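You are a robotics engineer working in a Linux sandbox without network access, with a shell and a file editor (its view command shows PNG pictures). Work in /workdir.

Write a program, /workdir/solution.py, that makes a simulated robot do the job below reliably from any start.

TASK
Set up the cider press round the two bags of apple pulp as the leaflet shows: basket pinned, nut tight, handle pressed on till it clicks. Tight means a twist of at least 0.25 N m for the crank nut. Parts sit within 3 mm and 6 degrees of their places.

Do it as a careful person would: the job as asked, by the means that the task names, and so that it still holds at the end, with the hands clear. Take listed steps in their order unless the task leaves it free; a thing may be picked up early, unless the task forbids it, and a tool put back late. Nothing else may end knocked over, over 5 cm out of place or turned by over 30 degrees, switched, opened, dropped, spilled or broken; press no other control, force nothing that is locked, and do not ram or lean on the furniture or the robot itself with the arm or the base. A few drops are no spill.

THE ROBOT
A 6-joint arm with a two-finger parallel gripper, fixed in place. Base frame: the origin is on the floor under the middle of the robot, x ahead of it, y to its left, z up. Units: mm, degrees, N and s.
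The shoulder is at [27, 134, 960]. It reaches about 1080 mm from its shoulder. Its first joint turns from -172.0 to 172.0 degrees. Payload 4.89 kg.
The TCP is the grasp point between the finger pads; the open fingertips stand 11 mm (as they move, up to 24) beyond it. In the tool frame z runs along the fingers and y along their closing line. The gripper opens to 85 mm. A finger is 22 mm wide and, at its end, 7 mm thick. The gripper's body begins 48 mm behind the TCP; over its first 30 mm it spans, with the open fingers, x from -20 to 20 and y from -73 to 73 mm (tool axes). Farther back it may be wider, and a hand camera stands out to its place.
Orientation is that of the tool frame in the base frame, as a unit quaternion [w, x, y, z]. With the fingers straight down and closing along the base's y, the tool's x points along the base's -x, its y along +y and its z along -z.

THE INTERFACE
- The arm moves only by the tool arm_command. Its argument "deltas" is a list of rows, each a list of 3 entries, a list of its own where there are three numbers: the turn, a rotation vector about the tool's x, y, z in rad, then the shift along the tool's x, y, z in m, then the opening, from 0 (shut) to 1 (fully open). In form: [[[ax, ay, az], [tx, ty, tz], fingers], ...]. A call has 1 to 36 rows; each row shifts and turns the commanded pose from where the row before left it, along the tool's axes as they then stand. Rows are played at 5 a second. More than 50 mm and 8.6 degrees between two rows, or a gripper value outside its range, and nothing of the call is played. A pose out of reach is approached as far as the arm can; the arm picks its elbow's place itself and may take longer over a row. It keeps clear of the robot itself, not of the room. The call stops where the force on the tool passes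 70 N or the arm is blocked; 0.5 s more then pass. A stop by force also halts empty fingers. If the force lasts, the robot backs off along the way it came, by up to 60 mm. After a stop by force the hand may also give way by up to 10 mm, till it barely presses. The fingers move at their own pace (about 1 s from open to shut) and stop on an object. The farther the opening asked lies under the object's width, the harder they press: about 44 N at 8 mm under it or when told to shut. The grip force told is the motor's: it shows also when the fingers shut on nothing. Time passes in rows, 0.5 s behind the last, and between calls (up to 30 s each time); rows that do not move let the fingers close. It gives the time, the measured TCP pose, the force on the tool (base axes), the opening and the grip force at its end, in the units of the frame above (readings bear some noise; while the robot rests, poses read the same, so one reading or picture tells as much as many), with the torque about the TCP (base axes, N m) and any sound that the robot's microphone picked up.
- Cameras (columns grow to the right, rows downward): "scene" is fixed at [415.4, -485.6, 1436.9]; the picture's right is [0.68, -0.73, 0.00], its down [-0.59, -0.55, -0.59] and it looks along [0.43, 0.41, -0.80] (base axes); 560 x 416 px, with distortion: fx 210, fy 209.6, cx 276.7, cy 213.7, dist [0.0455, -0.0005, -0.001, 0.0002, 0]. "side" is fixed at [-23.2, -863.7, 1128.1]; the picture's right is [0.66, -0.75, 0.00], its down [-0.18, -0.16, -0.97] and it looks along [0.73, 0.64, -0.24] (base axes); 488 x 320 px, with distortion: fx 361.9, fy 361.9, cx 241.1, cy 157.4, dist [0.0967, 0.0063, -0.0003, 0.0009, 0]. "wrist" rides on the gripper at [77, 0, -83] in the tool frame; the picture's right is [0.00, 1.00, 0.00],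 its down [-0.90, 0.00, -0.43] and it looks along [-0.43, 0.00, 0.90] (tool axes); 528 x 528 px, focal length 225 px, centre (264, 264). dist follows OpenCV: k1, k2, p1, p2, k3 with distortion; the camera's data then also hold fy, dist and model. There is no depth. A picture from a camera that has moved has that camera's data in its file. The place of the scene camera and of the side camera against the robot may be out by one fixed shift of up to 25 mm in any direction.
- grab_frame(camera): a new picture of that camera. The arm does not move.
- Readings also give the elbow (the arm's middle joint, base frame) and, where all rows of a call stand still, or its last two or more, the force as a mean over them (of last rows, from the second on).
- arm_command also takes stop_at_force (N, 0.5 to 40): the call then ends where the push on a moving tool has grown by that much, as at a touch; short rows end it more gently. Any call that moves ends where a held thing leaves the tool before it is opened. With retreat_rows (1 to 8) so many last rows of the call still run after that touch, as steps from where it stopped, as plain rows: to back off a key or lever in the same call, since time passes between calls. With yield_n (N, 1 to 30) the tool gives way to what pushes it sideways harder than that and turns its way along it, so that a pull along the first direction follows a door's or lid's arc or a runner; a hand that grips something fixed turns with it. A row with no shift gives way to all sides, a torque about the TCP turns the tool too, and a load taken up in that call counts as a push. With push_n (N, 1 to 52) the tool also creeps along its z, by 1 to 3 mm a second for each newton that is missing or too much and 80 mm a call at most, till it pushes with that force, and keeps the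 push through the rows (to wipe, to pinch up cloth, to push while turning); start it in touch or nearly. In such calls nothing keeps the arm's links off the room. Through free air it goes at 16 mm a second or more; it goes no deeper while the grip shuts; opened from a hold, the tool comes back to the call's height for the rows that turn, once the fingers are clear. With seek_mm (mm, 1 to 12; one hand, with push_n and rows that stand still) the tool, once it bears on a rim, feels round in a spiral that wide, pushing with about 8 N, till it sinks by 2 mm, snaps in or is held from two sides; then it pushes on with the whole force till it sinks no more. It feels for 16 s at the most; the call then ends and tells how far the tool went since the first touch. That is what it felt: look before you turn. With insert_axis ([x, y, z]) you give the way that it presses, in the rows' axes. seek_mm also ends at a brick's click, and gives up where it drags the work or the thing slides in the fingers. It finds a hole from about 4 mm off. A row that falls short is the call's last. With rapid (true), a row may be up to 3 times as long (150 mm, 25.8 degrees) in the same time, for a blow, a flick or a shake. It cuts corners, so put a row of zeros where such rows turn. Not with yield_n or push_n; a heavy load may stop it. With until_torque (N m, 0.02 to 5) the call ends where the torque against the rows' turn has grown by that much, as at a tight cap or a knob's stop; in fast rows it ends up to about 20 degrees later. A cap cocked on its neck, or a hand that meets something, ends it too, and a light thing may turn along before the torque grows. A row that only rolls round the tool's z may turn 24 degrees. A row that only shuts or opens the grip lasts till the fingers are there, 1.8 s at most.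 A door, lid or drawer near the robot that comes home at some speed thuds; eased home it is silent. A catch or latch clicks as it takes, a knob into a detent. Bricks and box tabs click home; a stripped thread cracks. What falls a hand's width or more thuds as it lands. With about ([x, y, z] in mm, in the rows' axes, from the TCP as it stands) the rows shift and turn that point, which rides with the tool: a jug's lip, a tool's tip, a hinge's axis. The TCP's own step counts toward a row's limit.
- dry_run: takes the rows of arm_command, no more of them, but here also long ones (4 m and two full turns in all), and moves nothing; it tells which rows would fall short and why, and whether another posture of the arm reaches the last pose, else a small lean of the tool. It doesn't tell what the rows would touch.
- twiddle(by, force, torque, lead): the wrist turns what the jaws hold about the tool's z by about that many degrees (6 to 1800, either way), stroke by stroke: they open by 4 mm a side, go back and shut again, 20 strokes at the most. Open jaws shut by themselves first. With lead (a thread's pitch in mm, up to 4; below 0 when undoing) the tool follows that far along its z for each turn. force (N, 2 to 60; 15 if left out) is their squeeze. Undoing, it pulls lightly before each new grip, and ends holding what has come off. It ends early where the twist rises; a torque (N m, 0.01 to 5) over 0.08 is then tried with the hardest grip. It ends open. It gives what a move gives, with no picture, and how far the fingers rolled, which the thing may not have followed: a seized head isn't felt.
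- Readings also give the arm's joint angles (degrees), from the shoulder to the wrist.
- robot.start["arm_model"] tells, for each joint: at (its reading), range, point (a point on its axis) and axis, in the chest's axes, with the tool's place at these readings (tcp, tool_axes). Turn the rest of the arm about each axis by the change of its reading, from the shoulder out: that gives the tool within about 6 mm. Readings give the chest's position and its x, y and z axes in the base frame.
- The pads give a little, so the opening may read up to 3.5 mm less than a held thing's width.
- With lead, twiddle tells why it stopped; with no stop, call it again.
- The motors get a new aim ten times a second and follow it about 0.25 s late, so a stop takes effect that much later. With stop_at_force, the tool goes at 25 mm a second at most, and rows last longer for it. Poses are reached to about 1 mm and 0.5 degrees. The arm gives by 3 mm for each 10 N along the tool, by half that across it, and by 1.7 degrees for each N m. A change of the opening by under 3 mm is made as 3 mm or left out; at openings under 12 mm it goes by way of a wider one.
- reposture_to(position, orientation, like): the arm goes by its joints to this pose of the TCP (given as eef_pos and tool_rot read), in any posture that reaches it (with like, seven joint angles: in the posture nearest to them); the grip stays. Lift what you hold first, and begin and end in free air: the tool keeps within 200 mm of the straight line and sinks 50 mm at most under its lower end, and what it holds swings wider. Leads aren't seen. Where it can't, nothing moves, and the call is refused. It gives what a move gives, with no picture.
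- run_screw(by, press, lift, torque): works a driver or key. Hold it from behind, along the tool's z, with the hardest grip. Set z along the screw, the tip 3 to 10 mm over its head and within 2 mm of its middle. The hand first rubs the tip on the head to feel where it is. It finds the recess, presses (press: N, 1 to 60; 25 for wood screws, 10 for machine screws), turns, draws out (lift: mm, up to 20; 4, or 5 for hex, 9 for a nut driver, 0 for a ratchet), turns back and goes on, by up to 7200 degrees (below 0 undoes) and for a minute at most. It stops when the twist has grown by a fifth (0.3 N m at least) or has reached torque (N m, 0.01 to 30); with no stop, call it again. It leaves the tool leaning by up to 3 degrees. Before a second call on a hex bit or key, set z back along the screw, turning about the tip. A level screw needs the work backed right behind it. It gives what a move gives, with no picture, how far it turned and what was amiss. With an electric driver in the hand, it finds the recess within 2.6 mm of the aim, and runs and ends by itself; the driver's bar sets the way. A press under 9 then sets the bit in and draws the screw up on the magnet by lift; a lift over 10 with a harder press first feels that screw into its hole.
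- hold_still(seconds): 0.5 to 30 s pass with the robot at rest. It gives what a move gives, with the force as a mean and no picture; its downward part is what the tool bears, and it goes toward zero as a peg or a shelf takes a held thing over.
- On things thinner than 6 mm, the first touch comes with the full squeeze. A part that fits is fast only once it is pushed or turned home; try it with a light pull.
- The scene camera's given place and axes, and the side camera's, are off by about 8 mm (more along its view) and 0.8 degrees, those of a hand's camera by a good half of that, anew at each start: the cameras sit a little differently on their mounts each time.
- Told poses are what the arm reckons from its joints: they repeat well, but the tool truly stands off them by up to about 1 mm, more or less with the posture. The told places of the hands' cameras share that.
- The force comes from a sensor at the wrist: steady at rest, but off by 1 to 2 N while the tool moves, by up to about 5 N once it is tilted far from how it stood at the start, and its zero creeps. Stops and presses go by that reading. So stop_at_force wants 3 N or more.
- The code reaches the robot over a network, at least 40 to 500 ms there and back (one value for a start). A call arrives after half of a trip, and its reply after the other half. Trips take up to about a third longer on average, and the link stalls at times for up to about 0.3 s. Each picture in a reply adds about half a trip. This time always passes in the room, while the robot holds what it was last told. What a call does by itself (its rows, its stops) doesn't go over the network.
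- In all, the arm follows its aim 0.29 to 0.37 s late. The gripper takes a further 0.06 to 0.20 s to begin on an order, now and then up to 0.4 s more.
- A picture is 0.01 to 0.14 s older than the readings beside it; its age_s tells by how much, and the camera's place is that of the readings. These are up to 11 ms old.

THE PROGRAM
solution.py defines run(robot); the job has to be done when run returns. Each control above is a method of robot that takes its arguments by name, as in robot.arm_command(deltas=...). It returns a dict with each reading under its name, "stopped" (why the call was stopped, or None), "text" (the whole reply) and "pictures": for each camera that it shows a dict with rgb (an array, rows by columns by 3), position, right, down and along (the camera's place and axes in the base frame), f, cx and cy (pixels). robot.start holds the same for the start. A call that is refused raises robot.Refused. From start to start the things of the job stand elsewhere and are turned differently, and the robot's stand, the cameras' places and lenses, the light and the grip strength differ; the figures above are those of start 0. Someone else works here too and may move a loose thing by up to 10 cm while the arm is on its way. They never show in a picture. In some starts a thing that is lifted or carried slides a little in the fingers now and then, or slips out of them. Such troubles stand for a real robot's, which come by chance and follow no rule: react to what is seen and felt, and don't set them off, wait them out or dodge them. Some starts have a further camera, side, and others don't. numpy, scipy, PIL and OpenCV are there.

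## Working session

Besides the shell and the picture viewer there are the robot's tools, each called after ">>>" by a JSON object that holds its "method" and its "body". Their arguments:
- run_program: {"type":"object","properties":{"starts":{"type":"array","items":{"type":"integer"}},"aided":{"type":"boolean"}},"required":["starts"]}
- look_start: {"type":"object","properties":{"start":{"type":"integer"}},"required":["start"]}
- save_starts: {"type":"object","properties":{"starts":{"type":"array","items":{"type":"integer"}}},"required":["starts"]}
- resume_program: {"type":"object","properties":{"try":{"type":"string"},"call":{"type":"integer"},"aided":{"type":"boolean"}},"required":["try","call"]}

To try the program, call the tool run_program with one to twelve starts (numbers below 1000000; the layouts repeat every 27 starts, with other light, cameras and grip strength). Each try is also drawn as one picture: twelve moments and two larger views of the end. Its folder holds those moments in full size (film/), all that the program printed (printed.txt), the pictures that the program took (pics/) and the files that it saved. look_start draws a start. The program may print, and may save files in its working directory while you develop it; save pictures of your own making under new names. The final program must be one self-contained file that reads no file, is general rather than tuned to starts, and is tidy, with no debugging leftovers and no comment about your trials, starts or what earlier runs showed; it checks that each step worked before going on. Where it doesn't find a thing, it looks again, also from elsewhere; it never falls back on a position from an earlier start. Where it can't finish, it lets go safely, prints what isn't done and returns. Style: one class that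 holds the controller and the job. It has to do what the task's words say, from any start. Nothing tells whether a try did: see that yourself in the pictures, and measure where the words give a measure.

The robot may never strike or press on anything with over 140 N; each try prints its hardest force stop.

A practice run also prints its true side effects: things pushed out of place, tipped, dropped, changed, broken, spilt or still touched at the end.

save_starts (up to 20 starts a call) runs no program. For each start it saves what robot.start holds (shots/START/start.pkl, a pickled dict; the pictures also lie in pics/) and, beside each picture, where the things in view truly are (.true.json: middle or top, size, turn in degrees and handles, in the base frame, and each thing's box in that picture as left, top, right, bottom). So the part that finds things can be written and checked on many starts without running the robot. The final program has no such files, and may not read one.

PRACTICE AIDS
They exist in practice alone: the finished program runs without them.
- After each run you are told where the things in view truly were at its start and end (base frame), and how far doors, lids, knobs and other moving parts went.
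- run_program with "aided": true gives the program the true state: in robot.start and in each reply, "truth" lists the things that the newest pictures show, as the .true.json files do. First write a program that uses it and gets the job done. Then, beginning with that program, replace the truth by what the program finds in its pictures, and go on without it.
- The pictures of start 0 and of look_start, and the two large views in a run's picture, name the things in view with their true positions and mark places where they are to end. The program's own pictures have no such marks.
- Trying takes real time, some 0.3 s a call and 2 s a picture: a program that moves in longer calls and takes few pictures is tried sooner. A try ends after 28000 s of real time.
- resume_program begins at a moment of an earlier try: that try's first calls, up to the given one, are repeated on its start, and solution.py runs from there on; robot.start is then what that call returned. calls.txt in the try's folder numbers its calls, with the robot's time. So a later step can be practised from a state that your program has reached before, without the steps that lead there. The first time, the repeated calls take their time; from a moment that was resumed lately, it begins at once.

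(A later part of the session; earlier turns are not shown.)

```bash
cd /workdir; cat src/d_search.py src/e_reach.py
```

```text
# ---------------------------------------------------------------- finding things

COLOUR_BINS = (30, 40, 12)


def ramp(x, low, high):
    return np.clip((x - low) / (high - low), 0, 1)


def paint(pic, table, spot):
    """Notes each pixel's colour and how well it matches each paint, taking the table round the spot as grey."""
    logs = np.log(pic.soft + 6)
    ground = on_plane(pic, np.stack(np.meshgrid(*[np.arange(n) for n in logs.shape[1::-1]]), -1)[::4, ::4], table)
    apart = np.where(pic.hand[::4, ::4], np.inf, np.linalg.norm(ground[..., :2] - spot[:2], axis=2))
    sample = logs[::4, ::4][apart <= max(300, np.quantile(apart, 0.1))]
    chroma = sample - sample[:, 1:2]
    plain = np.abs(chroma - np.median(chroma, 0)).max(1)
    red, green, blue = np.moveaxis(logs - np.median(sample[plain <= np.quantile(plain, 0.4)], 0), -1, 0)
    a, b, light = red - green, blue - green, green
    bins = ((a + 0.3) / 0.06, (b + 1.5) / 0.06, (light + 2.4) / 0.25)
    pic.colours = np.ravel_multi_index([c.astype(int) for c in bins], COLOUR_BINS, mode="clip")
    scarlet = ramp(a + b, 0.17, 0.32)
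    warm = ramp(a - b, 0.1, 0.22) * (1 - scarlet)
    pic.paints = {
        "blue": ramp(b - a, 0.15, 0.3), "red": scarlet, "black": ramp(-light, 0.3, 0.7) * (1 - scarlet),
        "white": ramp(light, 0.03, 0.15) * ramp(a - b, 0.35, 0.25), "pulp": warm * ramp(a, 0.36, 0.26) * ramp(a, 0, 0.05),
        "gold": warm * ramp(a + b, 0, -0.08), "wood": warm * ramp(a, 0.08, 0.16),
        "brown": warm * ramp(a, 0.05, 0.12) * ramp(1.6 * a + b, -0.08, 0.02)}
    pic.paints["spout"] = pic.paints["blue"]  # apart, so that it decides which way the pan is turned


def shadow(points, eye, level):
    """Where points appear on a level plane, seen from the eye."""
    return eye[:2] + (points[..., :2] - eye[:2]) * (eye[2] - level) / np.maximum(eye[2] - points[..., 2:], 1)


def suspects(pic, shape, rests, table, scene, most):
    """(score, pose) of the places on the table where the picture shows the shape's outline in its paints."""
    cell, eye = float(np.clip(shape.radius / 22, 1.5, 7)), pic.pose[:3, 3]
    n = int(min(1.5 * (eye[2] - table), 650) / cell)
    corner = eye[:2] - n * cell
    xs, ys = np.meshgrid(*[(c + np.arange(2 * n) * cell).astype(np.float32) for c in corner])
    seen = [xs * r[0] + ys * r[1] + np.float32(table * r[2] + r[3]) for r in pic.view[:3].astype(np.float32)]
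    u, v = (seen[k] / np.maximum(seen[2], 1) * np.float32(pic.f) + np.float32(pic.centre[k]) for k in (0, 1))
    own = np.max([pic.paints[p] for p in shape.paints], 0) - 0.5
    own[pic.hand] = 0
    own[render(pic, scene)[1] > 0] = -0.25
    own = cv2.remap(own.astype(np.float32), u, v, cv2.INTER_LINEAR)
    size = int(shape.radius / cell) | 1
    patch = cv2.blur(np.maximum(own, 0), (size, size)) - cv2.blur(np.maximum(own, 0), (2 * size + 1, 2 * size + 1))
    rows, columns = np.nonzero((patch > 0.012) & (patch == cv2.dilate(patch, np.ones((size + 4, size + 4), np.uint8))))
    found = []
    for k in np.argsort(-patch[rows, columns])[:most]:
        spot = shadow(np.r_[corner + np.array([columns[k], rows[k]]) * cell, table], eye, table + shape.middle[2])
        tries = [best_outline(own, corner, cell, eye, shape, shift(*spot, table) @ rest, table, 1.0) for rest in rests]
        tries = [best_outline(own, corner, cell, eye, shape, pose, table, 0.3)
                 for _, pose in sorted(tries, key=lambda t: -t[0])[:len(tries) // 2 + 1]]
        least = max(0.25, max(score for score, _ in tries) - 0.15)
        tries = [(score + fit([pic], shape, pose, ON_TABLE, (), (4, 3))[1], pose) for score, pose in tries if score > least]
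        found += sorted(tries, key=lambda t: -t[0])[:2]
    return found


def best_outline(own, corner, cell, eye, shape, pose, table, play):
    """Slides the shape's outline about the pose over a top view of its paints; gives score and pose."""
    share = (apply(pose, shape.middle)[2] - table) / (eye[2] - table)
    points = np.vstack(list(shape.paints.values()))
    cells = np.round((shadow(apply(pose, points), eye, table) - corner) / cell).astype(int)
    low = cells.min(0) - 4
    width, depth = cells.max(0) + 5 - low
    play = int(play * shape.radius / cell)
    if max(width, depth) > 300:
        return 0, pose
    inside = np.zeros((depth, width), np.uint8)
    inside[cells[:, 1] - low[1], cells[:, 0] - low[0]] = 1
    inside = cv2.morphologyEx(inside, cv2.MORPH_CLOSE, np.ones((5, 5), np.uint8))
    ring = cv2.dilate(inside, np.ones((7, 7), np.uint8)) - inside
    window = cv2.warpAffine(own, np.array([[1.0, 0, play - low[0]], [0, 1, play - low[1]]]), (width + 2 * play, depth + 2 * play))
    _, score, _, at = cv2.minMaxLoc(cv2.matchTemplate(window, (inside / inside.sum() - ring / ring.sum()).astype(np.float32), cv2.TM_CCORR))
    return score, shift(*(np.array(at) - play) * cell * (1 - share), 0) @ pose


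def render(pic, scene):
    """For each pixel, the depth of the nearest thing and its number, counted from 1; 0 where there is none."""
    keys = np.full(pic.hand.shape, 64e4, np.float32)
    for number, (shape, pose) in enumerate(scene, 1):
        seen = apply(pic.view @ pose, shape.fine if distance(pose, pic.pose) < 250 or shape.radius > 150 else shape.medium)
        seen = seen[in_view(pic, seen)]
        u, v = np.round(pixels(pic, seen)).astype(int).T
        np.minimum.at(keys, (v, u), (np.round(seen[:, 2]) * 64 + number).astype(np.float32))
    return np.divmod(cv2.erode(keys, np.ones((3, 3), np.uint8)).astype(int), 64)


def learn_palettes(pics, scene):
    """Gives each shape of the scene the histogram of the colours it shows; returns that of the background."""
    size = np.prod(COLOUR_BINS)
    counts = np.zeros((len(scene) + 1) * size)
    for pic in pics:
        number = render(pic, scene)[1]
        inner = (cv2.morphologyEx(number.astype(np.uint8), cv2.MORPH_GRADIENT, np.ones((5, 5), np.uint8)) == 0) & ~pic.hand
        counts += np.bincount(number[inner] * size + pic.colours[inner], minlength=len(counts))
    counts = gaussian_filter(counts.reshape(-1, *COLOUR_BINS), (0, 0.7, 0.7, 0.9)).reshape(-1, size) + 1e-9
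    for shape, _ in scene:
        own = sum(count for count, (other, _) in zip(counts[1:], scene) if other is shape)
        shape.palette = own / own.sum()
    return counts[0] / counts[0].sum()


def colour_support(pics, shape, scene, background, table):
    """A function that tells how much the pictures speak for the shape's surface at points in space: its
    colours show there, and what else is known to be on that line of sight has others."""
    palettes, maps = np.array([background] + [background if s.palette is None else s.palette for s, _ in scene]), []
    for pic in pics:
        depth, number = render(pic, scene)
        odds = np.log((shape.palette[pic.colours] + 1e-4) / (palettes[number, pic.colours] + 1e-4))
        odds = cv2.GaussianBlur(np.clip(odds, -3, 2).astype(np.float32), (0, 0), 1) * ~pic.hand
        maps.append((pic, depth.astype(np.float32), np.pad(odds[6:-6, 6:-6], 6)))

    def support(points, normals=None):
        total = -np.clip(table - 1 - points[:, 2], 0, 6) * len(maps) / 3
        for pic, depth, odds in maps:
            seen = apply(pic.view, points)
            seen[:, 2] = np.maximum(seen[:, 2], 1)
            u, v = np.clip(pixels(pic, seen) + 0.5, 0, np.array(odds.shape[::-1]) - 1).astype(int).T
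            facing = 1 if normals is None else np.abs(np.sum(normals @ pic.pose[:3, :3] * unit(seen), 1))
            total += odds[v, u] * (seen[:, 2] < depth[v, u] + 3) * facing
        return total
    return support


def hunt(support, shape, region):
    """(score, pose) of the poses, any way up, that put the shape where the support is highest."""
    rng, values = np.random.default_rng(1), support(region)
    seeds = region[np.argsort(-values)[:min(1500, np.sum(values > 0.3 * values.max()))]]
    if not len(seeds):
        return []
    corners = shape.vertices[shape.faces] - shape.middle
    areas = np.linalg.norm(np.cross(corners[:, 1] - corners[:, 0], corners[:, 2] - corners[:, 0]), axis=1)
    faces = np.searchsorted(np.cumsum(areas), (np.arange(150) + 0.5) / 150 * areas.sum())
    points = np.einsum("nk,nki->ni", rng.dirichlet((1, 1, 1), len(faces)), corners[faces])
    spins = Rotation.from_quat(rng.normal(size=(8000, 4))).as_matrix()
    middles = rng.choice(seeds, len(spins)) - np.einsum("nij,nj->ni", spins, rng.choice(points, len(spins)))

    def rate(spins, middles):
        turned, normals = (v @ spins.transpose(0, 2, 1) for v in (points, shape.normals[faces]))
        return support((turned + middles[:, None]).reshape(-1, 3), normals.reshape(-1, 3)).reshape(len(spins), -1).mean(1)

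    scores = rate(spins, middles)
    for keep, rounds, stride in ((1200, 12, 0.35), (300, 40, 0.2), (100, 50, 0.08)):
        best = np.argsort(-scores)[:keep]
        spins, middles, scores = spins[best], middles[best], scores[best]
        for _ in range(rounds):
            step = rng.normal(size=(keep, 6)) * rng.random((keep, 2)).repeat(3, 1) * stride
            spun, shifted = Rotation.from_rotvec(1.5 * step[:, 3:]).as_matrix() @ spins, middles + step[:, :3] * shape.radius
            rates = rate(spun, shifted)
            better = rates > scores
            spins[better], middles[better], scores[better] = spun[better], shifted[better], rates[better]
    return [(score, frame(spin, middle) @ shift(*-shape.middle)) for score, spin, middle in zip(scores, spins, middles)]


def paint_match(pics, shape, pose, scene):
    """How well the pictures show the shape's paints where they should; the worst paint counts most."""
    shares = []
    for name, points in shape.paints.items():
        values = []
        for pic in pics:
            seen = apply(pic.view @ pose, points[::len(points) // 150 + 1])
            seen = seen[in_view(pic, seen)]
            seen = seen[~hidden(seen, [(s, pic.view @ p) for s, p in [(shape, pose), *scene]])]
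            u, v = np.round(pixels(pic, seen)).astype(int).T
            values += list(pic.paints[name][v, u])
        if len(values) > 4:
            shares.append(np.mean(values))
    return float(np.sqrt(np.mean(shares) * np.min(shares))) if shares else 0.0


def gap(shape, a, b):
    """How far apart two poses of a shape put its outermost points."""
    if shape.round:
        ends = [(0, 0, 0), (0, 0, 2 * max(shape.middle[2], shape.radius / 2))]
        return np.linalg.norm(apply(a, ends) - apply(b, ends), axis=1).max()
    return np.linalg.norm(apply(a, shape.vertices) - apply(b, shape.vertices), axis=1).max()


def overlaps(shape, pose, scene):
    """Whether a shape at this pose would share its room with another thing."""
    points = apply(pose, shape.coarse)
    points = points[points[:, 2] > points[:, 2].min() + 3.5]
    near = [apply(p, s.medium) for s, p in scene
            if np.linalg.norm(apply(p, s.middle) - apply(pose, shape.middle)) < s.radius + shape.radius]
    return bool(near) and np.mean(cKDTree(np.vstack(near)).query(points)[0] < 3) > 0.2


def landmarks(pics):
    """Points in space that are seen alike in two pictures taken one after the other."""
    sift, points = cv2.SIFT_create(contrastThreshold=0.02), [np.zeros((0, 3))]
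    features = [sift.detectAndCompute(cv2.resize(p.soft.mean(2), None, fx=2, fy=2).astype(np.uint8),
                                      np.kron(~p.hand, np.ones((2, 2))).astype(np.uint8)) for p in pics]
    for a, b, (keys_a, codes_a), (keys_b, codes_b) in zip(pics, pics[1:], features, features[1:]):
        if min(len(keys_a), len(keys_b)) < 10:
            continue
        uv = np.array([(keys_a[m.queryIdx].pt, keys_b[m.trainIdx].pt)
                       for m in cv2.BFMatcher(crossCheck=True).match(codes_a, codes_b)]) / 2 - 0.25
        u, v = (unit(np.c_[(uv[:, k] - p.centre) / p.f, np.ones(len(uv))] @ p.pose[:3, :3].T) for k, p in enumerate((a, b)))
        base, normal = b.pose[:3, 3] - a.pose[:3, 3], np.cross(u, v)
        sine = np.linalg.norm(normal, axis=1) + 1e-9
        depth = np.sum(np.cross(base, v) * normal, 1) / sine ** 2
        good = (sine > 0.1) & (np.abs(normal @ base) / sine < 3) & (depth > 100)
        points.append(a.pose[:3, 3] + u[good] * depth[good, None])
    return np.vstack(points)


def leaflet_pose(points, table):
    """The pose of the sloping sheet that most of the points above the table lie on, and their number."""
    points = points[(points[:, 2] > table + 25) & (points[:, 2] < table + 270)]
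    best = (0, None)
    for yaw in np.arange(-180, 180, 1.0) if len(points) else ():
        x, y, z = apply(turn("z", -yaw), points).T
        foot = x - (z - table) / np.tan(np.radians(LEAFLET_SLOPE))
        level = (np.abs(foot[:, None] - foot) < 4) & (np.abs(y[:, None] - y) < 330)
        on = level[level.sum(1).argmax()]
        if on.sum() > best[0]:
            side = np.mean(np.quantile(y[on], (0.01, 0.99)))
            best = (on.sum(), turn("z", yaw) @ shift(np.median(foot[on]), side, table))
    return best


# ---------------------------------------------------------------- reach and room

SHOULDER = np.array([60.0, 0.0, 960.0])  # where the first two axes meet
STRETCH, ROLL = 812.0, 170.0
TIGHT, NEAR, CLEAR, WIDE = 1, 5, 8, 13  # margins round things in a height map


def wrist(position, z):
    """For a TCP position and tool direction: the wrist's centre, its middle axis, the arm plane's normal,
    and how far the two long links are stretched."""
    centre = position - 242 * z
    x, y, height = centre - SHOULDER
    first = math.atan2(y, x) - math.asin(134 / max(math.hypot(x, y), 134))
    c, s = math.cos(first), math.sin(first)
    axis = np.array([-z[2] * c, -z[2] * s, z[0] * c + z[1] * s])
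    axis /= math.sqrt(axis @ axis)
    return centre, axis, np.array([-s, c, 0]), math.hypot((x - 100 * axis[0]) * c + (y - 100 * axis[1]) * s, height - 100 * axis[2])


def roll_of(tool):
    axis = wrist(tool[:3, 3], tool[:3, 2])[1]
    return math.degrees(math.atan2(axis @ tool[:3, 1], -axis @ tool[:3, 0]))


def strain(tool):
    """What a pose costs in lean and in nearness to the arm's limits; infinite where it can't be had."""
    if tool[2, 2] > -0.4:
        return np.inf
    stretch, roll = wrist(tool[:3, 3], tool[:3, 2])[3], abs(roll_of(tool))
    if not 200 < stretch < STRETCH or roll > ROLL:
        return np.inf
    return 3 * (1 + tool[2, 2]) + (max(0, stretch - 770) / 35) ** 2 + (roll / 250) ** 2 + max(0, roll - 155) / 10


def stance(tool):
    """A pose as bearing, radius, height, outward and sideways tilt, and the last joint's angle."""
    x, y, _ = tool[:3, 3] - SHOULDER
    bearing = heading((x, y))
    return np.r_[bearing, math.hypot(x, y), tool[2, 3], (turn("z", -bearing) @ tool)[:2, 2], roll_of(tool)]


def posture(bearing, radius, height, out, side, roll):
    swing = turn("z", bearing)
    position = apply(swing, (radius, 0, height)) + SHOULDER * (1, 1, 0)
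    z = apply(swing, (out, side, -math.sqrt(1 - out * out - side * side)))
    x = -wrist(position, z)[1]
    return frame(np.array([x, np.cross(z, x), z]).T, position) @ turn("z", roll)


def within_reach(way):
    """A stance, drawn in toward the robot till the arm reaches it."""
    way = np.array(way, float)
    while way[1] > 300 and wrist(*posture(*way)[:3, [3, 2]].T)[3] > STRETCH - 2:
        way[1] -= 3
    return way


@lru_cache(None)
def hand_points(opening):
    """Surface points of the fingers, as far out as they come when they shut, and of the housing."""
    pads = [box(-11, 11, s * opening / 2, s * (opening / 2 + 7), fingertip(opening) - 38, fingertip(max(0, opening - 12)) - 0.3)
            for s in (-1, 1)]
    return np.vstack([skin(pads, 2.2), skin(finger_solids(opening)[2:], 6)]), skin(housing_solids(), 9)


BALL = unit([(math.cos(a), math.sin(a), z) for a in np.arange(10) * np.pi / 5 for z in (0, -0.8)] + [(0, 0, -1)])


def arm_points(tool):
    """Points on the underside of the wrist and of the forearm's outer part."""
    centre, axis, normal, _ = wrist(tool[:3, 3], tool[:3, 2])
    fore = centre - 100 * axis - 127 * normal
    corners = np.array([centre + 80 * tool[:3, 2], centre, centre - 100 * axis, fore, fore + 0.4 * (SHOULDER - fore)])
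    along = np.linspace(0, 4, 25)
    middles = np.array([np.interp(along, range(5), c) for c in corners.T]).T
    return (middles[:, None] + 52 * BALL).reshape(-1, 3)


def height_map(scene, table, fence=np.array([[0, 0, -1.0]])):
    """The things' tops on a 1 mm grid, widened by each of the margins, and the lines that bound the known ground."""
    points = np.vstack([apply(pose, shape.fine) for shape, pose in scene])
    corner = points[:, :2].min(0) - 20
    cells = np.round(points[:, :2] - corner).astype(int)
    top, levels = np.full(cells.max(0) + 20, table, np.float32), {}
    np.maximum.at(top, tuple(cells.T), points[:, 2].astype(np.float32))
    for margin in range(1, WIDE + 1):
        top = cv2.dilate(top, cv2.getStructuringElement(cv2.MORPH_CROSS if margin % 2 else cv2.MORPH_RECT, (3, 3)))
        if margin in (TIGHT, NEAR, CLEAR, WIDE):
            levels[margin] = top
    return SimpleNamespace(corner=corner - 0.5, levels=levels, last=np.array(top.shape) - 1, fence=fence, efforts={})


def intrusion(heights, margin, points):
    """How far the points would have to rise to be above everything."""
    i, j = np.clip((points[:, :2] - heights.corner).astype(int), 0, heights.last).T
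    return float(np.max(heights.levels[margin][i, j] - points[:, 2]))


def headroom(tool, opening, heights, load=None):
    """How far the tool has to rise for the hand, its load (points in the tool's frame) and the arm to travel freely."""
    points = np.vstack(hand_points(round(opening)) + (() if load is None else (load,)))
    return 14 + max(intrusion(heights, CLEAR, apply(tool, points)), intrusion(heights, WIDE, arm_points(tool)) - 8)


def effort(tool, opening, heights, load=None):
    """What it costs to bring the hand straight down to a pose; infinite if it would touch something."""
    key = (opening, *np.round(tool[:3, 1:] * (30, 30, 2)).ravel())
    if key not in heights.efforts:
        heights.efforts[key] = strain(tool)
        if np.isfinite(heights.efforts[key]):
            heights.efforts[key] += crowding(tool, opening, heights)
        if np.isfinite(heights.efforts[key]):
            heights.efforts[key] += 0.3 * strain(raised(tool, max(20, headroom(tool, opening, heights, load))))
    return heights.efforts[key]


def crowding(tool, opening, heights):
    fingers, housing = (apply(tool, points) for points in hand_points(round(opening)))
    if intrusion(heights, TIGHT, fingers) > -0.3 or intrusion(heights, NEAR, housing) > -4:
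        return np.inf
    links = arm_points(tool)
    arm, astray = intrusion(heights, WIDE, links), np.max(links[:150, :2] @ heights.fence[:, :2].T + heights.fence[:, 2])
    if arm > -3:
        return np.inf
    return (0.7 * (intrusion(heights, NEAR, fingers) > 0) + 0.3 * (intrusion(heights, WIDE, fingers) > 0)
            + 0.7 * (intrusion(heights, WIDE, housing) > -10) + 0.7 * (arm > -20) + max(0, astray - 100) / 60)


def route(start, goal, opening, heights, load):
    """Poses from start to goal round the robot's axis, lifted over what is in the way. A load is kept low."""
    a, b = stance(start), stance(goal)
    span = np.abs(b - a) / (500 / max(a[1], b[1]), 10, np.inf, 0.035, 0.035, 4)
    way = np.linspace(a, b, int(span.max()) + 2)
    need = np.full(len(way), max(a[2], b[2]) if load is None else min(a[2], b[2]))
    for _ in range(3):
        need = np.maximum(need, [w[2] + headroom(posture(*w), opening, heights, load) for w in way])
        wide = maximum_filter1d(need, 5)
        way[:, 2] = np.minimum(np.maximum.accumulate(wide), np.maximum.accumulate(wide[::-1])[::-1])
        drawn = np.array([within_reach(w) for w in way])
        if np.array_equal(drawn, way):
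            break
        way = drawn
    dense = [start]
    for pose in [posture(*w) for w in way] + [goal]:
        rise = pose[2, 3] - dense[-1][2, 3]
        corner = raised(dense[-1], rise) if rise > 0 else raised(pose, -rise)
        if abs(rise) > 8 and np.isfinite(strain(corner)):
            dense += between(dense[-1], corner, 8, 3.5)
        dense += between(dense[-1], pose, 8, 3.5)
    poses = [start]
    for pose, beyond in zip(dense[1:], dense[2:]):
        if distance(poses[-1], beyond) > (40 if load is None else 28) or angle_between(poses[-1], beyond) > 8:
            poses.append(pose)
    return poses[1:] + [goal]


def grasps(kind, pose, table, makeshift=False, skews=(0,)):
    """The ways to take a thing that lies so: the tool's pose in its frame, its own in the tool's when held,
    width, opening and cost. A skewed grasp turns the thing on the table as the fingers shut."""
    own, found = height_map([(kind.shape, pose)], table), []
    for at, across, width, depth, cost in kind.grips[0] + (kind.grips[1] if makeshift else []):
        at, across = apply(pose, at), pose[:3, :3] @ across
        slope = abs(across[2])
        depth = min(depth, at[2] - table - 1.4 - slope * (width / 2 + 7))
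        if slope > (0.7 if makeshift else 0.12) or depth < 1:
            continue
        down = unit(across * across[2] - (0, 0, 1))
        for y, lean, skew in product((across, -across), range(-60, 61, 5), skews):
            square = frame(np.array([np.cross(y, down), y, down]).T) @ turn("y", -lean)
            square[:3, 3] = at - square[:3, :3] @ pad_contact(lean, depth, width)
            tool = shift(*at) @ turn("z", skew) @ shift(*-at) @ square
            for spare, extra in ((14, 0), (8, 0.5)) if slope < 0.3 else ((24, 0), (16, 0.5)):
                opening = min(85, width + spare + abs(skew))
                fingers, housing = (apply(tool, points) for points in hand_points(round(opening)))
                if intrusion(own, TIGHT, fingers) < -0.3 and intrusion(own, NEAR, housing) < -4:
                    found.append(SimpleNamespace(tool=inv(pose) @ tool, in_hand=inv(square) @ pose, width=width, opening=opening,
                                                 cost=cost + extra + 3 * slope + abs(skew) / 12))
    return found


def squared(offset):
    """What is left of a thing's offset in the tool's frame once the pads have centred and squared it."""
    return shift(offset[0, 3], 0, offset[2, 3]) @ turn("y", heading(offset[[2, 0], 2]))


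def pad_contact(lean, depth, width):
    """The middle of the level line across a leaning pad that lies so far above its lowest corner."""
    s, c = abs(math.sin(math.radians(lean))), math.cos(math.radians(lean))
    back, aside = (0, 11 - depth / s) if depth < 22 * s else ((depth - 22 * s) / c, -11)
    return np.array([math.copysign((11 + aside) / 2, lean), 0, fingertip(width) - (depth / c + back) / 2])
```

```bash
cd /workdir; cat src/f_press.py
```

```text
# ---------------------------------------------------------------- the controller and the job

SPINS = [turn("z", a) for a in range(0, 360, 15)]
FRONT = turn("z", 180)
SKEWS = (-40, -28, -14, 14, 28, 40)
STOPOVER = 2.5  # what it costs to put a part down on the way and take it anew


def make_goal(place, landings, mouth=0, early=8, base=None, kind=None, label=None):
    """Where to put a thing: a place (in its base's frame, if it has one), the poses about it in which the
    thing may be let go, with their costs, the height at which it begins to fit closely, and how early it
    may come to rest. The leaflet's steps also name a kind of part, and hold the thing once it is there."""
    return SimpleNamespace(place=place, landings=landings, mouth=mouth, early=early, base=base, kind=kind, label=label, thing=None)


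def landings(offsets=((0, 0, 0),), spins=SPINS[:1], tilts=(0,)):
    ways = [(np.linalg.norm(offset) / 8 + tilt / 5, shift(*offset) @ turn("x", tilt) @ spin)
            for offset, tilt, spin in product(offsets, tilts, spins)]
    return sorted(ways, key=lambda way: way[0])


DROPPED_IN = landings([(0, 0, z) for z in (3, 6, 9, 12)], SPINS)


def leaflet_steps():
    def step(kind, label, x, z, spin, ways, mouth, early=2.5):
        return make_goal(shift(x, 0, z) @ spin, ways, mouth, early, None, kind, label)

    back, exact, any_turn = np.eye(4), landings(), landings(spins=SPINS)
    bag = landings([(0, y, 0) for y in (0, 3, 6, 9, 12)], tilts=(0, 5, 10))
    pin_height = PAN_FLOOR + EYE_TOP - PIN_SHAFT
    return [
        step("grid", "drain grid", 0, PAN_FLOOR, back, any_turn + DROPPED_IN, SPINDLE_TOP - PAN_FLOOR),
        step("bag", "back bag", 0, GRID_TOP, back, bag, 14),
        step("bag", "front bag", 0, GRID_TOP, FRONT, bag, 14),
        step("black half", "black basket half", 0, PAN_FLOOR, back, exact, 10),
        step("red half", "red basket half", 0, PAN_FLOOR, FRONT, exact, 10),
        step("pin", "left pin", -EYE_X, pin_height, back, DROPPED_IN, PIN_SHAFT),
        step("pin", "right pin", EYE_X, pin_height, back, DROPPED_IN, PIN_SHAFT),
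        step("board", "back board", 0, BAG_TOP, back, exact, 10),
        step("board", "front board", 0, BAG_TOP, FRONT, exact, 10),
        step("block", "left block", -BLOCK_X, BOARD_TOP, back, landings(spins=SPINS[::12]), 3, 4),
        step("block", "right block", BLOCK_X, BOARD_TOP, back, landings(spins=SPINS[::12]), 3, 4),
        step("plate", "thrust plate", 0, BLOCK_TOP, back, any_turn, SPINDLE_TOP - BLOCK_TOP),
        step("nut", "crank nut", 0, SPINDLE_TOP - 3, back, any_turn, 3, 4),
        step("handle", "crank handle", PEG_X, ARM_TOP, back, any_turn, PEG_TOP - ARM_TOP, 6)]


class CiderPress:
    """Drives the arm, keeps track of the things on the table, and works through the leaflet."""

    class Unfinished(Exception):
        """A step can't be done."""

    class Slipped(Exception):
        """The held thing has left the fingers."""

    def __init__(self, robot):
        self.robot, self.kit, self.steps = robot, make_kit(), leaflet_steps()
        self.read(robot.start)
        self.aim, self.jaws, self.clicks = self.tool, 85.0, 0
        self.mount, self.table, self.middle = np.eye(4), None, None
        self.area, self.background = np.zeros((0, 1, 2)), None
        self.things, self.pan, self.held, self.maps = [], None, None, {}

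    # ------------------------------------------------------------ moving

    def read(self, reply):
        w, x, y, z = reply["tool_rot"]
        self.reply, self.tool = reply, frame(Rotation.from_quat([x, y, z, w]).as_matrix(), reply["eef_pos"])

    def play(self, poses, **options):
        """Runs through the poses; tells whether the arm got to the last without a stop."""
        for first in range(0, len(poses), 36):
            rows = []
            for pose in poses[first:first + 36]:
                step, self.aim = inv(self.aim) @ pose, pose
                rows.append([Rotation.from_matrix(step[:3, :3]).as_rotvec().tolist(), (step[:3, 3] / 1000).tolist(), self.jaws / 85])
            self.read(self.robot.arm_command(deltas=rows, **options))
            self.clicks += any(sound in str(self.reply.get("heard")) for sound in ("snap", "click"))
            if self.reply["stopped"]:
                self.aim = self.tool
            if self.held is not None and self.reply["opening"] < self.held.width - 3.5:
                raise self.Slipped
            if self.reply["stopped"]:
                return False
        return True

    def set_jaws(self, opening):
        self.jaws = float(np.clip(opening, 0, 85))
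        self.play([self.aim])

    def glide(self, goal, step=20):
        """A straight move through free air, corrected once if it ends off its goal."""
        return self.play(between(self.aim, goal, step) + [goal]) and self.settle()

    def settle(self):
        goal = self.aim
        if distance(self.tool, goal) < 1.6 and angle_between(self.tool, goal) < 1:
            return True
        self.aim = self.tool
        return self.play(between(self.aim, goal, 10) + [goal])

    def feel(self, goal, force, slow=6):
        """A straight move that ends at a touch and creeps over its last mm; tells whether nothing was touched."""
        poses = between(self.aim, goal, 1.2, 1)
        fast = max(0, len(poses) - round(slow / 1.2))
        return self.play(poses[:fast][::-4][::-1] + poses[fast:], stop_at_force=force)

    def travel(self, goal):
        """Goes to the goal over whatever stands between; after a stop, once more from higher up."""
        for _ in range(2):
            if self.play(route(self.aim, goal, self.jaws, self.heights(self.held), self.load()) + [goal]) and self.settle():
                return
            NOTE("TRAVEL STOPPED")
            self.glide(self.above(self.aim, 80))
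        raise self.Unfinished("the arm's way is blocked")

    def above(self, tool, least):
        """The pose over the tool's from which it can travel."""
        rise = max(least, headroom(tool, self.jaws, self.heights(self.held), self.load()))
        return posture(*within_reach(stance(raised(tool, rise))))

    # ------------------------------------------------------------ what is where

    def scene(self, *without):
        return [(t.kind.shape, t.pose) for t in self.things if t.pose is not None and all(t is not w for w in without)]

    def heights(self, without=None):
        scene = self.scene(without)
        key = b"".join(pose.tobytes() for _, pose in scene)
        if key not in self.maps:
            self.maps = dict(list(self.maps.items())[-1:])
            ground = np.vstack([apply(pose, shape.vertices)[:, :2] for shape, pose in scene] + [self.area[:, 0], [(0, 400), (0, -400)]])
            self.maps[key] = height_map(scene, self.table, ConvexHull(ground).equations)
        return self.maps[key]

    def load(self):
        return None if self.held is None else apply(self.held.in_hand, self.held.kind.shape.coarse)

    def add(self, name, pose=None):
        self.things.append(SimpleNamespace(kind=self.kit[name], pose=pose, step=None, misses=[]))
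        return self.things[-1]

    def lies_flat(self, thing):
        return gap(thing.kind.shape, thing.pose, resting(thing.kind, thing.pose, self.table)) < 3

    def from_spindle(self, thing):
        return np.linalg.norm(apply(thing.pose, thing.kind.shape.middle)[:2] - self.pan.pose[:2, 3])

    # ------------------------------------------------------------ looking

    def look(self):
        pic = make_picture(self.robot.grab_frame(camera="wrist")["pictures"]["wrist"], self.reply["opening"], self.mount)
        self.tool = pic.told @ inv(CAMERA)
        if self.held is not None:
            self.held.pose = self.tool @ self.held.in_hand
        return pic

    def view(self, bearing, radius, height, yaw=0, lean=0):
        """Takes a picture from high over the table."""
        tool = shift(*SHOULDER[:2], height) @ turn("z", bearing) @ shift(radius, 0, 0) @ pointing(yaw, lean)
        goal = posture(*within_reach(stance(tool)))
        heights = self.heights(self.held) if self.things else height_map([(self.kit["pin"].shape, np.eye(4))], 0)
        self.play(route(self.aim, goal, self.jaws, heights, self.load()) + [goal])
        return self.look()

    def circle(self, point, away):
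        """Takes pictures of a point from several sides."""
        pics, side = [], 1 if roll_of(self.aim) > 0 else -1
        for yaw, lean in ((-110, -5), (-55, 20), (0, -15), (55, 20), (110, -5)):
            tool = pointing(heading(point - SHOULDER) + side * yaw, lean)
            tool[:3, 3] = point - apply(tool @ CAMERA, (0, away / 12, away))
            goal = self.above(tool, 0)
            if distance(goal, tool) < away / 2 and np.isfinite(strain(goal)):
                self.travel(goal)
                pics.append(self.look())
        return pics

    def find_pan(self):
        """Looks round for the pan; its size in the picture tells the table's height."""
        kind, best = self.kit["pan"], (0, None)
        bearing, _, height = stance(self.tool)[:3]
        side = 1 if bearing > 0 else -1
        for bearing in side * np.array([40, 0, -40, -80, 80, 20, -20]):
            pic = self.view(bearing, 600, max(height, 1130))
            paint(pic, 0, on_plane(pic, pic.centre, 0))
            for level in range(560, 940, 25):
                best = max([best] + suspects(pic, kind.shape, kind.rests, level, [], 2), key=lambda guess: guess[0])
            if best[0] > 1.2:
                break
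        if best[0] < 0.9:
            raise self.Unfinished("the press pan isn't to be seen")
        self.pan, self.table, self.middle = self.add("pan", best[1]), best[1][2, 3], best[1][:3, 3]

    def recalibrate(self, pics, reaches):
        parts = [t for t in self.things if t.pose is not None and t.kind.name != "leaflet"]
        self.mount, rise = calibrate(pics, parts, self.mount, reaches)
        self.table += rise

    def survey(self):
        """Finds the pan, the leaflet and every part, and calibrates the camera on them."""
        self.find_pan()
        bearing, radius = stance(frame(pointing(0)[:3, :3], self.pan.pose[:3, 3]))[:2]
        side = 1 if stance(self.tool)[0] > bearing else -1
        near, far, height = max(420, radius - 230), radius + 20, self.table + 340
        ring = [(40, near, 0, 0), (14, near, 0, 0), (-14, near, 0, 0), (-40, near, 0, 0), (-42, far, 0, 0), (-21, far, 40, 0),
                (-8, radius - 110, 10, 28), (8, radius - 110, -10, 28), (21, far, -40, 0), (42, far, 0, 0)]
        pics = [self.view(bearing + side * swing, reach, height, side * yaw, lean) for swing, reach, yaw, lean in ring]
        self.recalibrate(pics, (16, 16, 16, 12, 12, 12, 8, 8, 8, 6, 6, 6, 4, 4, 3))
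        self.refit_pan(pics, [self.pan.pose @ spin for spin in SPINS])
        self.recalibrate(pics, (6, 4, 4, 3))
        points = landmarks(pics[3:])
        count, pose = leaflet_pose(points[np.linalg.norm(points - self.pan.pose[:3, 3], axis=1) < 600], self.table)
        if count > 30:
            self.add("leaflet", pose)
        for name, kind in list(self.kit.items())[2:]:
            for _ in range(kind.count):
                self.add(name)
        self.search(pics, ("red half", "black half", "grid", "bag", "board", "plate", "nut"))
        self.recalibrate(pics, (6, 6, 4, 4, 3, 3))
        self.search(pics, self.kit)
        pics += self.circle(apply(self.pan.pose, (0, 0, 50)), 240)
        self.search(pics, self.kit)
        self.recalibrate(pics, (4, 4, 3, 3, 2, 2))
        self.background = learn_palettes(pics, self.scene())
        outline = np.vstack([apply(pose, shape.vertices)[:, :2] for shape, pose in self.scene()])
        self.area = cv2.convexHull(outline.astype(np.float32))
        missing = [t for t in self.things if t.pose is None and t.kind.name != "stand"]
        if missing:
            self.relocate(missing)

    def lost(self, name):
        return [t for t in self.things if t.kind.name == name and t.pose is None]

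    def search(self, pics, names):
        """Looks in the pictures for lost things of these kinds that lie flat on the table."""
        for pic in pics:
            paint(pic, self.table, self.middle)
        for name in filter(self.lost, names):
            kind, scene, count = self.kit[name], self.scene(), len(self.lost(name))
            guesses = [g for pic in pics for g in suspects(pic, kind.shape, kind.rests, self.table, scene, count + 3)]
            self.identify(pics, kind, guesses, 4 * count + 5, ON_TABLE)

    def search_anyhow(self, pics, kind):
        """Looks in the pictures for a lost thing that may lie any way up, also on the press."""
        low, high = self.area.min((0, 1)) - 80, self.area.max((0, 1)) + 80
        cell = np.clip(kind.shape.radius / 4, 6, 10)
        region = np.mgrid[low[0]:high[0]:cell, low[1]:high[1]:cell, self.table + 5:self.table + 210:cell].reshape(3, -1).T
        region = region[(region[:, 2] < self.table + 90) | (np.linalg.norm(region[:, :2] - self.pan.pose[:2, 3], axis=1) < 150)]
        support = colour_support(pics, kind.shape, self.scene(), self.background, self.table)
        self.identify(pics, kind, hunt(support, kind.shape, region), 16, ANYHOW)

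    def identify(self, pics, kind, guesses, most, stiffness):
        """Fits the best of the guesses, and gives the poses that hold up to the lost things of their kind."""
        tried, found, scene, shape = [], [], self.scene(), kind.shape
        for score, guess in sorted(guesses, key=lambda g: -g[0]):
            guess = guess if shape.round else righted(kind, guess)
            within = np.linalg.norm(guess[:2, 3] - SHOULDER[:2]) < 1150
            if within and len(tried) < most and all(gap(shape, guess, other) > 5 for other in tried):
                tried.append(guess)
                pose, quality, count = fit(pics, shape, guess, stiffness, scene, (8, 6, 6, 4, 3, 3))
                quality *= min(1, count / (0.2 * len(shape.points)))
                painted = paint_match(pics, shape, pose, scene)
                NOTE("cand", kind.name, "%.2f" % score, apply(pose, shape.middle).round(), pose[2, :3].round(2), "q %.2f p %.2f" % (quality, painted)) if quality > 0.36 and stiffness is ANYHOW else 0
                x, y, z = apply(inv(self.pan.pose) @ pose, shape.vertices).T
                if quality > 0.42 and painted > 0.35 and np.all(z > np.where(np.hypot(x, y) < 60, PAN_FLOOR, 0) - 4):
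                    found.append((quality * (1 + painted), pose))
        for merit, pose in sorted(found, key=lambda f: -f[0]):
            if self.lost(kind.name) and not overlaps(shape, pose, self.scene()):
                self.lost(kind.name)[0].merit = merit
                self.lost(kind.name)[0].pose = righted(kind, fit(pics, shape, pose, ANYHOW, scene)[0]) if stiffness is ANYHOW else pose

    # ------------------------------------------------------------ planning

    def mates(self, goal):
        """The parts in place that a goal's part fits into or onto."""
        steps = {"pin": self.steps[3:5], "handle": self.steps[-2:-1]}.get(goal.kind, [])
        return [step.thing for step in steps if step.thing is not None]

    def place_of(self, goal):
        """Where a goal is now, in the base frame. A pin's is between its two eyes, nearer the upper one."""
        if goal.kind is None:
            return goal.place if goal.base is None else goal.base.pose @ goal.place
        mates = self.mates(goal)
        if goal.kind == "handle":
            return mates[0].pose @ goal.place
        if len(mates) == 2:
            eyes = [apply(inv(self.pan.pose) @ half.pose, [(x, 0, 0) for x in (-EYE_X, EYE_X)]) for half in mates]
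            eye = np.average([pair[np.argmax(pair[:, 0] * goal.place[0, 3])] for pair in eyes], 0, (1, 2))
            return self.pan.pose @ shift(*eye[:2], goal.place[2, 3])
        return self.pan.pose @ goal.place

    def best_landing(self, thing, in_hand, width, goal):
        """The cost and the landing that suit the arm best when the thing is held so."""
        heights, load, best = self.heights(thing), apply(in_hand, thing.kind.shape.coarse), (np.inf, None)
        place, back = self.place_of(goal), inv(in_hand)
        for cost, landing in goal.landings:
            if cost < best[0]:
                tool = place @ landing @ back
                if goal.kind == "nut":
                    cost += np.inf if tool[2, 2] > -0.998 or width < NUT_HUB else abs(roll_of(tool) + 140) / 200
                cost += effort(tool, max(14, width + 6), heights, load)
                if cost < best[0]:
                    best = (cost, landing)
        return best

    def best_grasp(self, thing, options, goal, limit=np.inf):
        """The cost and the cheapest of the grasps that take the thing to the goal."""
        heights, best = self.heights(thing), (limit, None)
        for cost, grasp in sorted(((g.cost + strain(thing.pose @ g.tool), g) for g in options), key=lambda option: option[0]):
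            if cost >= best[0]:
                break
            cost = grasp.cost + effort(thing.pose @ grasp.tool, grasp.opening, heights)
            if cost < best[0]:
                cost += self.best_landing(thing, grasp.in_hand, grasp.width, goal)[0]
                if cost < best[0]:
                    best = (cost, grasp)
        return best

    def free_spots(self, thing):
        """Roomy spots on the table, handy for the arm, best first."""
        heights, radius = self.heights(thing), thing.kind.shape.radius
        room = cv2.distanceTransform((heights.levels[TIGHT] < self.table + 1).astype(np.uint8), cv2.DIST_L2, 5)
        spots = []
        for i, j in product(*[range(0, n, 12) for n in room.shape]):
            spot = heights.corner + (i, j)
            if room[i, j] > radius + 10 and cv2.pointPolygonTest(self.area, tuple(spot), True) > radius + 12:
                reach, carry = np.linalg.norm(spot - SHOULDER[:2]), np.linalg.norm(spot - thing.pose[:2, 3])
                spots.append((abs(reach - 620) / 100 + carry / 400 - min(room[i, j] - radius, 80) / 30, spot))
        chosen = []
        for _, spot in sorted(spots, key=lambda s: s[0]):
            if len(chosen) < 10 and all(np.linalg.norm(spot - other) > 60 for other in chosen):
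                chosen.append(spot)
        return [shift(*spot, self.table) for spot in chosen]

    def table_stops(self, thing):
        """Goals that lay the thing flat on the table."""
        rests = thing.kind.rests[::2]
        ways = landings(spins=SPINS if len(rests) == 1 else SPINS[:1])
        return [make_goal(spot @ rest, ways) for spot in self.free_spots(thing) for rest in rests]

    def stand_stops(self, thing):
        """Goals that set a pin upright in a pin stand."""
        stands = [t for t in self.things if t.kind.name == "stand" and t.pose is not None and distance(t.pose, thing.pose) > 15]
        return [make_goal(shift(0, 0, STAND_TOP - PIN_SHAFT), DROPPED_IN, PIN_SHAFT, 2.5, stand)
                for stand in stands if thing.kind.name == "pin"]

    def tipping_stops(self, thing):
        """Goals that stand the thing on the table as nearly upright as can be, to fall flat when let go."""
        tilts = product((20, 40, 60, 90, 135, 180), (1, -1), "xy")
        ways = [(tilt / 6, spin @ lying(thing.kind.shape, turn(axis, sign * tilt))) for tilt, sign, axis in tilts for spin in SPINS[::2]]
        return [make_goal(spot, ways, early=12, label="tipped") for spot in self.free_spots(thing)[:3]]

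    def plan(self, thing, step):
        """(cost, grasp, goal): a grasp that brings the thing to the step's place, or to a stopover from where
        another grasp can. With no step, any place on the table will do."""
        best, heights = (np.inf, None, None), self.heights(thing)
        for makeshift, skews in [(False, (0,)), (True, (0,))] + [(True, SKEWS)] * bool(self.lies_flat(thing)):
            options = [g for g in grasps(thing.kind, thing.pose, self.table, makeshift, skews)
                       if np.isfinite(effort(thing.pose @ g.tool, g.opening, heights))]
            for grasp, miss in product(options, thing.misses):
                grasp.cost += distance(grasp.tool, miss) < 8 and angle_between(grasp.tool, miss) < 18
            if step is not None and skews is not SKEWS:
                best = (*self.best_grasp(thing, options, step), step)
            for stops_for in (self.table_stops, self.stand_stops) if step is not None else (self.table_stops,):
                if options and best[0] > STOPOVER + 1:
                    best = self.best_stopover(thing, options, stops_for(thing), step, best)
            if best[1] is not None:
                return best
        if options and not self.lies_flat(thing):
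            best = self.best_stopover(thing, options, self.tipping_stops(thing), None, best)
        return best

    def best_stopover(self, thing, options, stops, step, best):
        """Improves on a plan by way of one of the stops, in all of which the thing lies alike."""
        heights, second = self.heights(thing), []
        for grasp in grasps(thing.kind, self.place_of(stops[0]), self.table) if stops and step is not None else ():
            grasp.cost += self.best_landing(thing, grasp.in_hand, grasp.width, step)[0]
            if STOPOVER + grasp.cost < best[0]:
                second.append(grasp)
        for stop in stops:
            onward = (g.cost + effort(self.place_of(stop) @ g.tool, g.opening, heights) for g in second)
            onward = STOPOVER + min(onward, default=0 if step is None else np.inf)
            if onward < best[0]:
                cost, grasp = self.best_grasp(thing, options, stop, best[0] - onward - 0.1)
                if grasp is not None:
                    best = (cost + onward, grasp, stop)
        return best

    def plan_draw(self, thing):
        """(tool, pull): where to hook both fingertips behind a thing that lies too far out, and how to draw it."""
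        opening, shape = 30, thing.kind.shape
        own, others, points = height_map([(shape, thing.pose)], self.table), self.heights(thing), apply(thing.pose, shape.coarse)
        middle, fingers, best = apply(thing.pose, shape.middle), hand_points(opening)[0], (np.inf, None, None)
        bearing, radius = stance(frame(pointing(0)[:3, :3], middle))[:2]
        for yaw, lean in product(bearing + np.arange(-40, 41, 8), (15, 25, 35, 45, 55) if radius > 850 else ()):
            out, tool = towards(yaw), shift(*middle) @ pointing(yaw, lean)
            tool = raised(tool, self.table + 4 - apply(tool, fingers)[:, 2].min())
            while intrusion(own, NEAR, apply(tool, fingers)) > -0.3:
                tool = shift(*2 * out) @ tool
            length, wanted = 0, max(50, radius - 860)
            while (length < wanted and intrusion(others, CLEAR, points - (length + 10) * out + (0, 0, 1)) < 0
                   and cv2.pointPolygonTest(self.area, tuple((middle - (length + 10) * out)[:2]), True) > 0
                   and np.isfinite(effort(shift(*-(length + 10) * out) @ tool, opening, others))):
                length += 10
            depth = np.ptp(points @ out)
            cost = effort(tool, opening, self.heights()) + max(0, wanted - length) / 15 + abs(yaw - bearing) / 30 + depth / 15
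            if length >= 30 and cost < best[0]:
                best = (cost, tool, -length * out)
        return best[1:]
```

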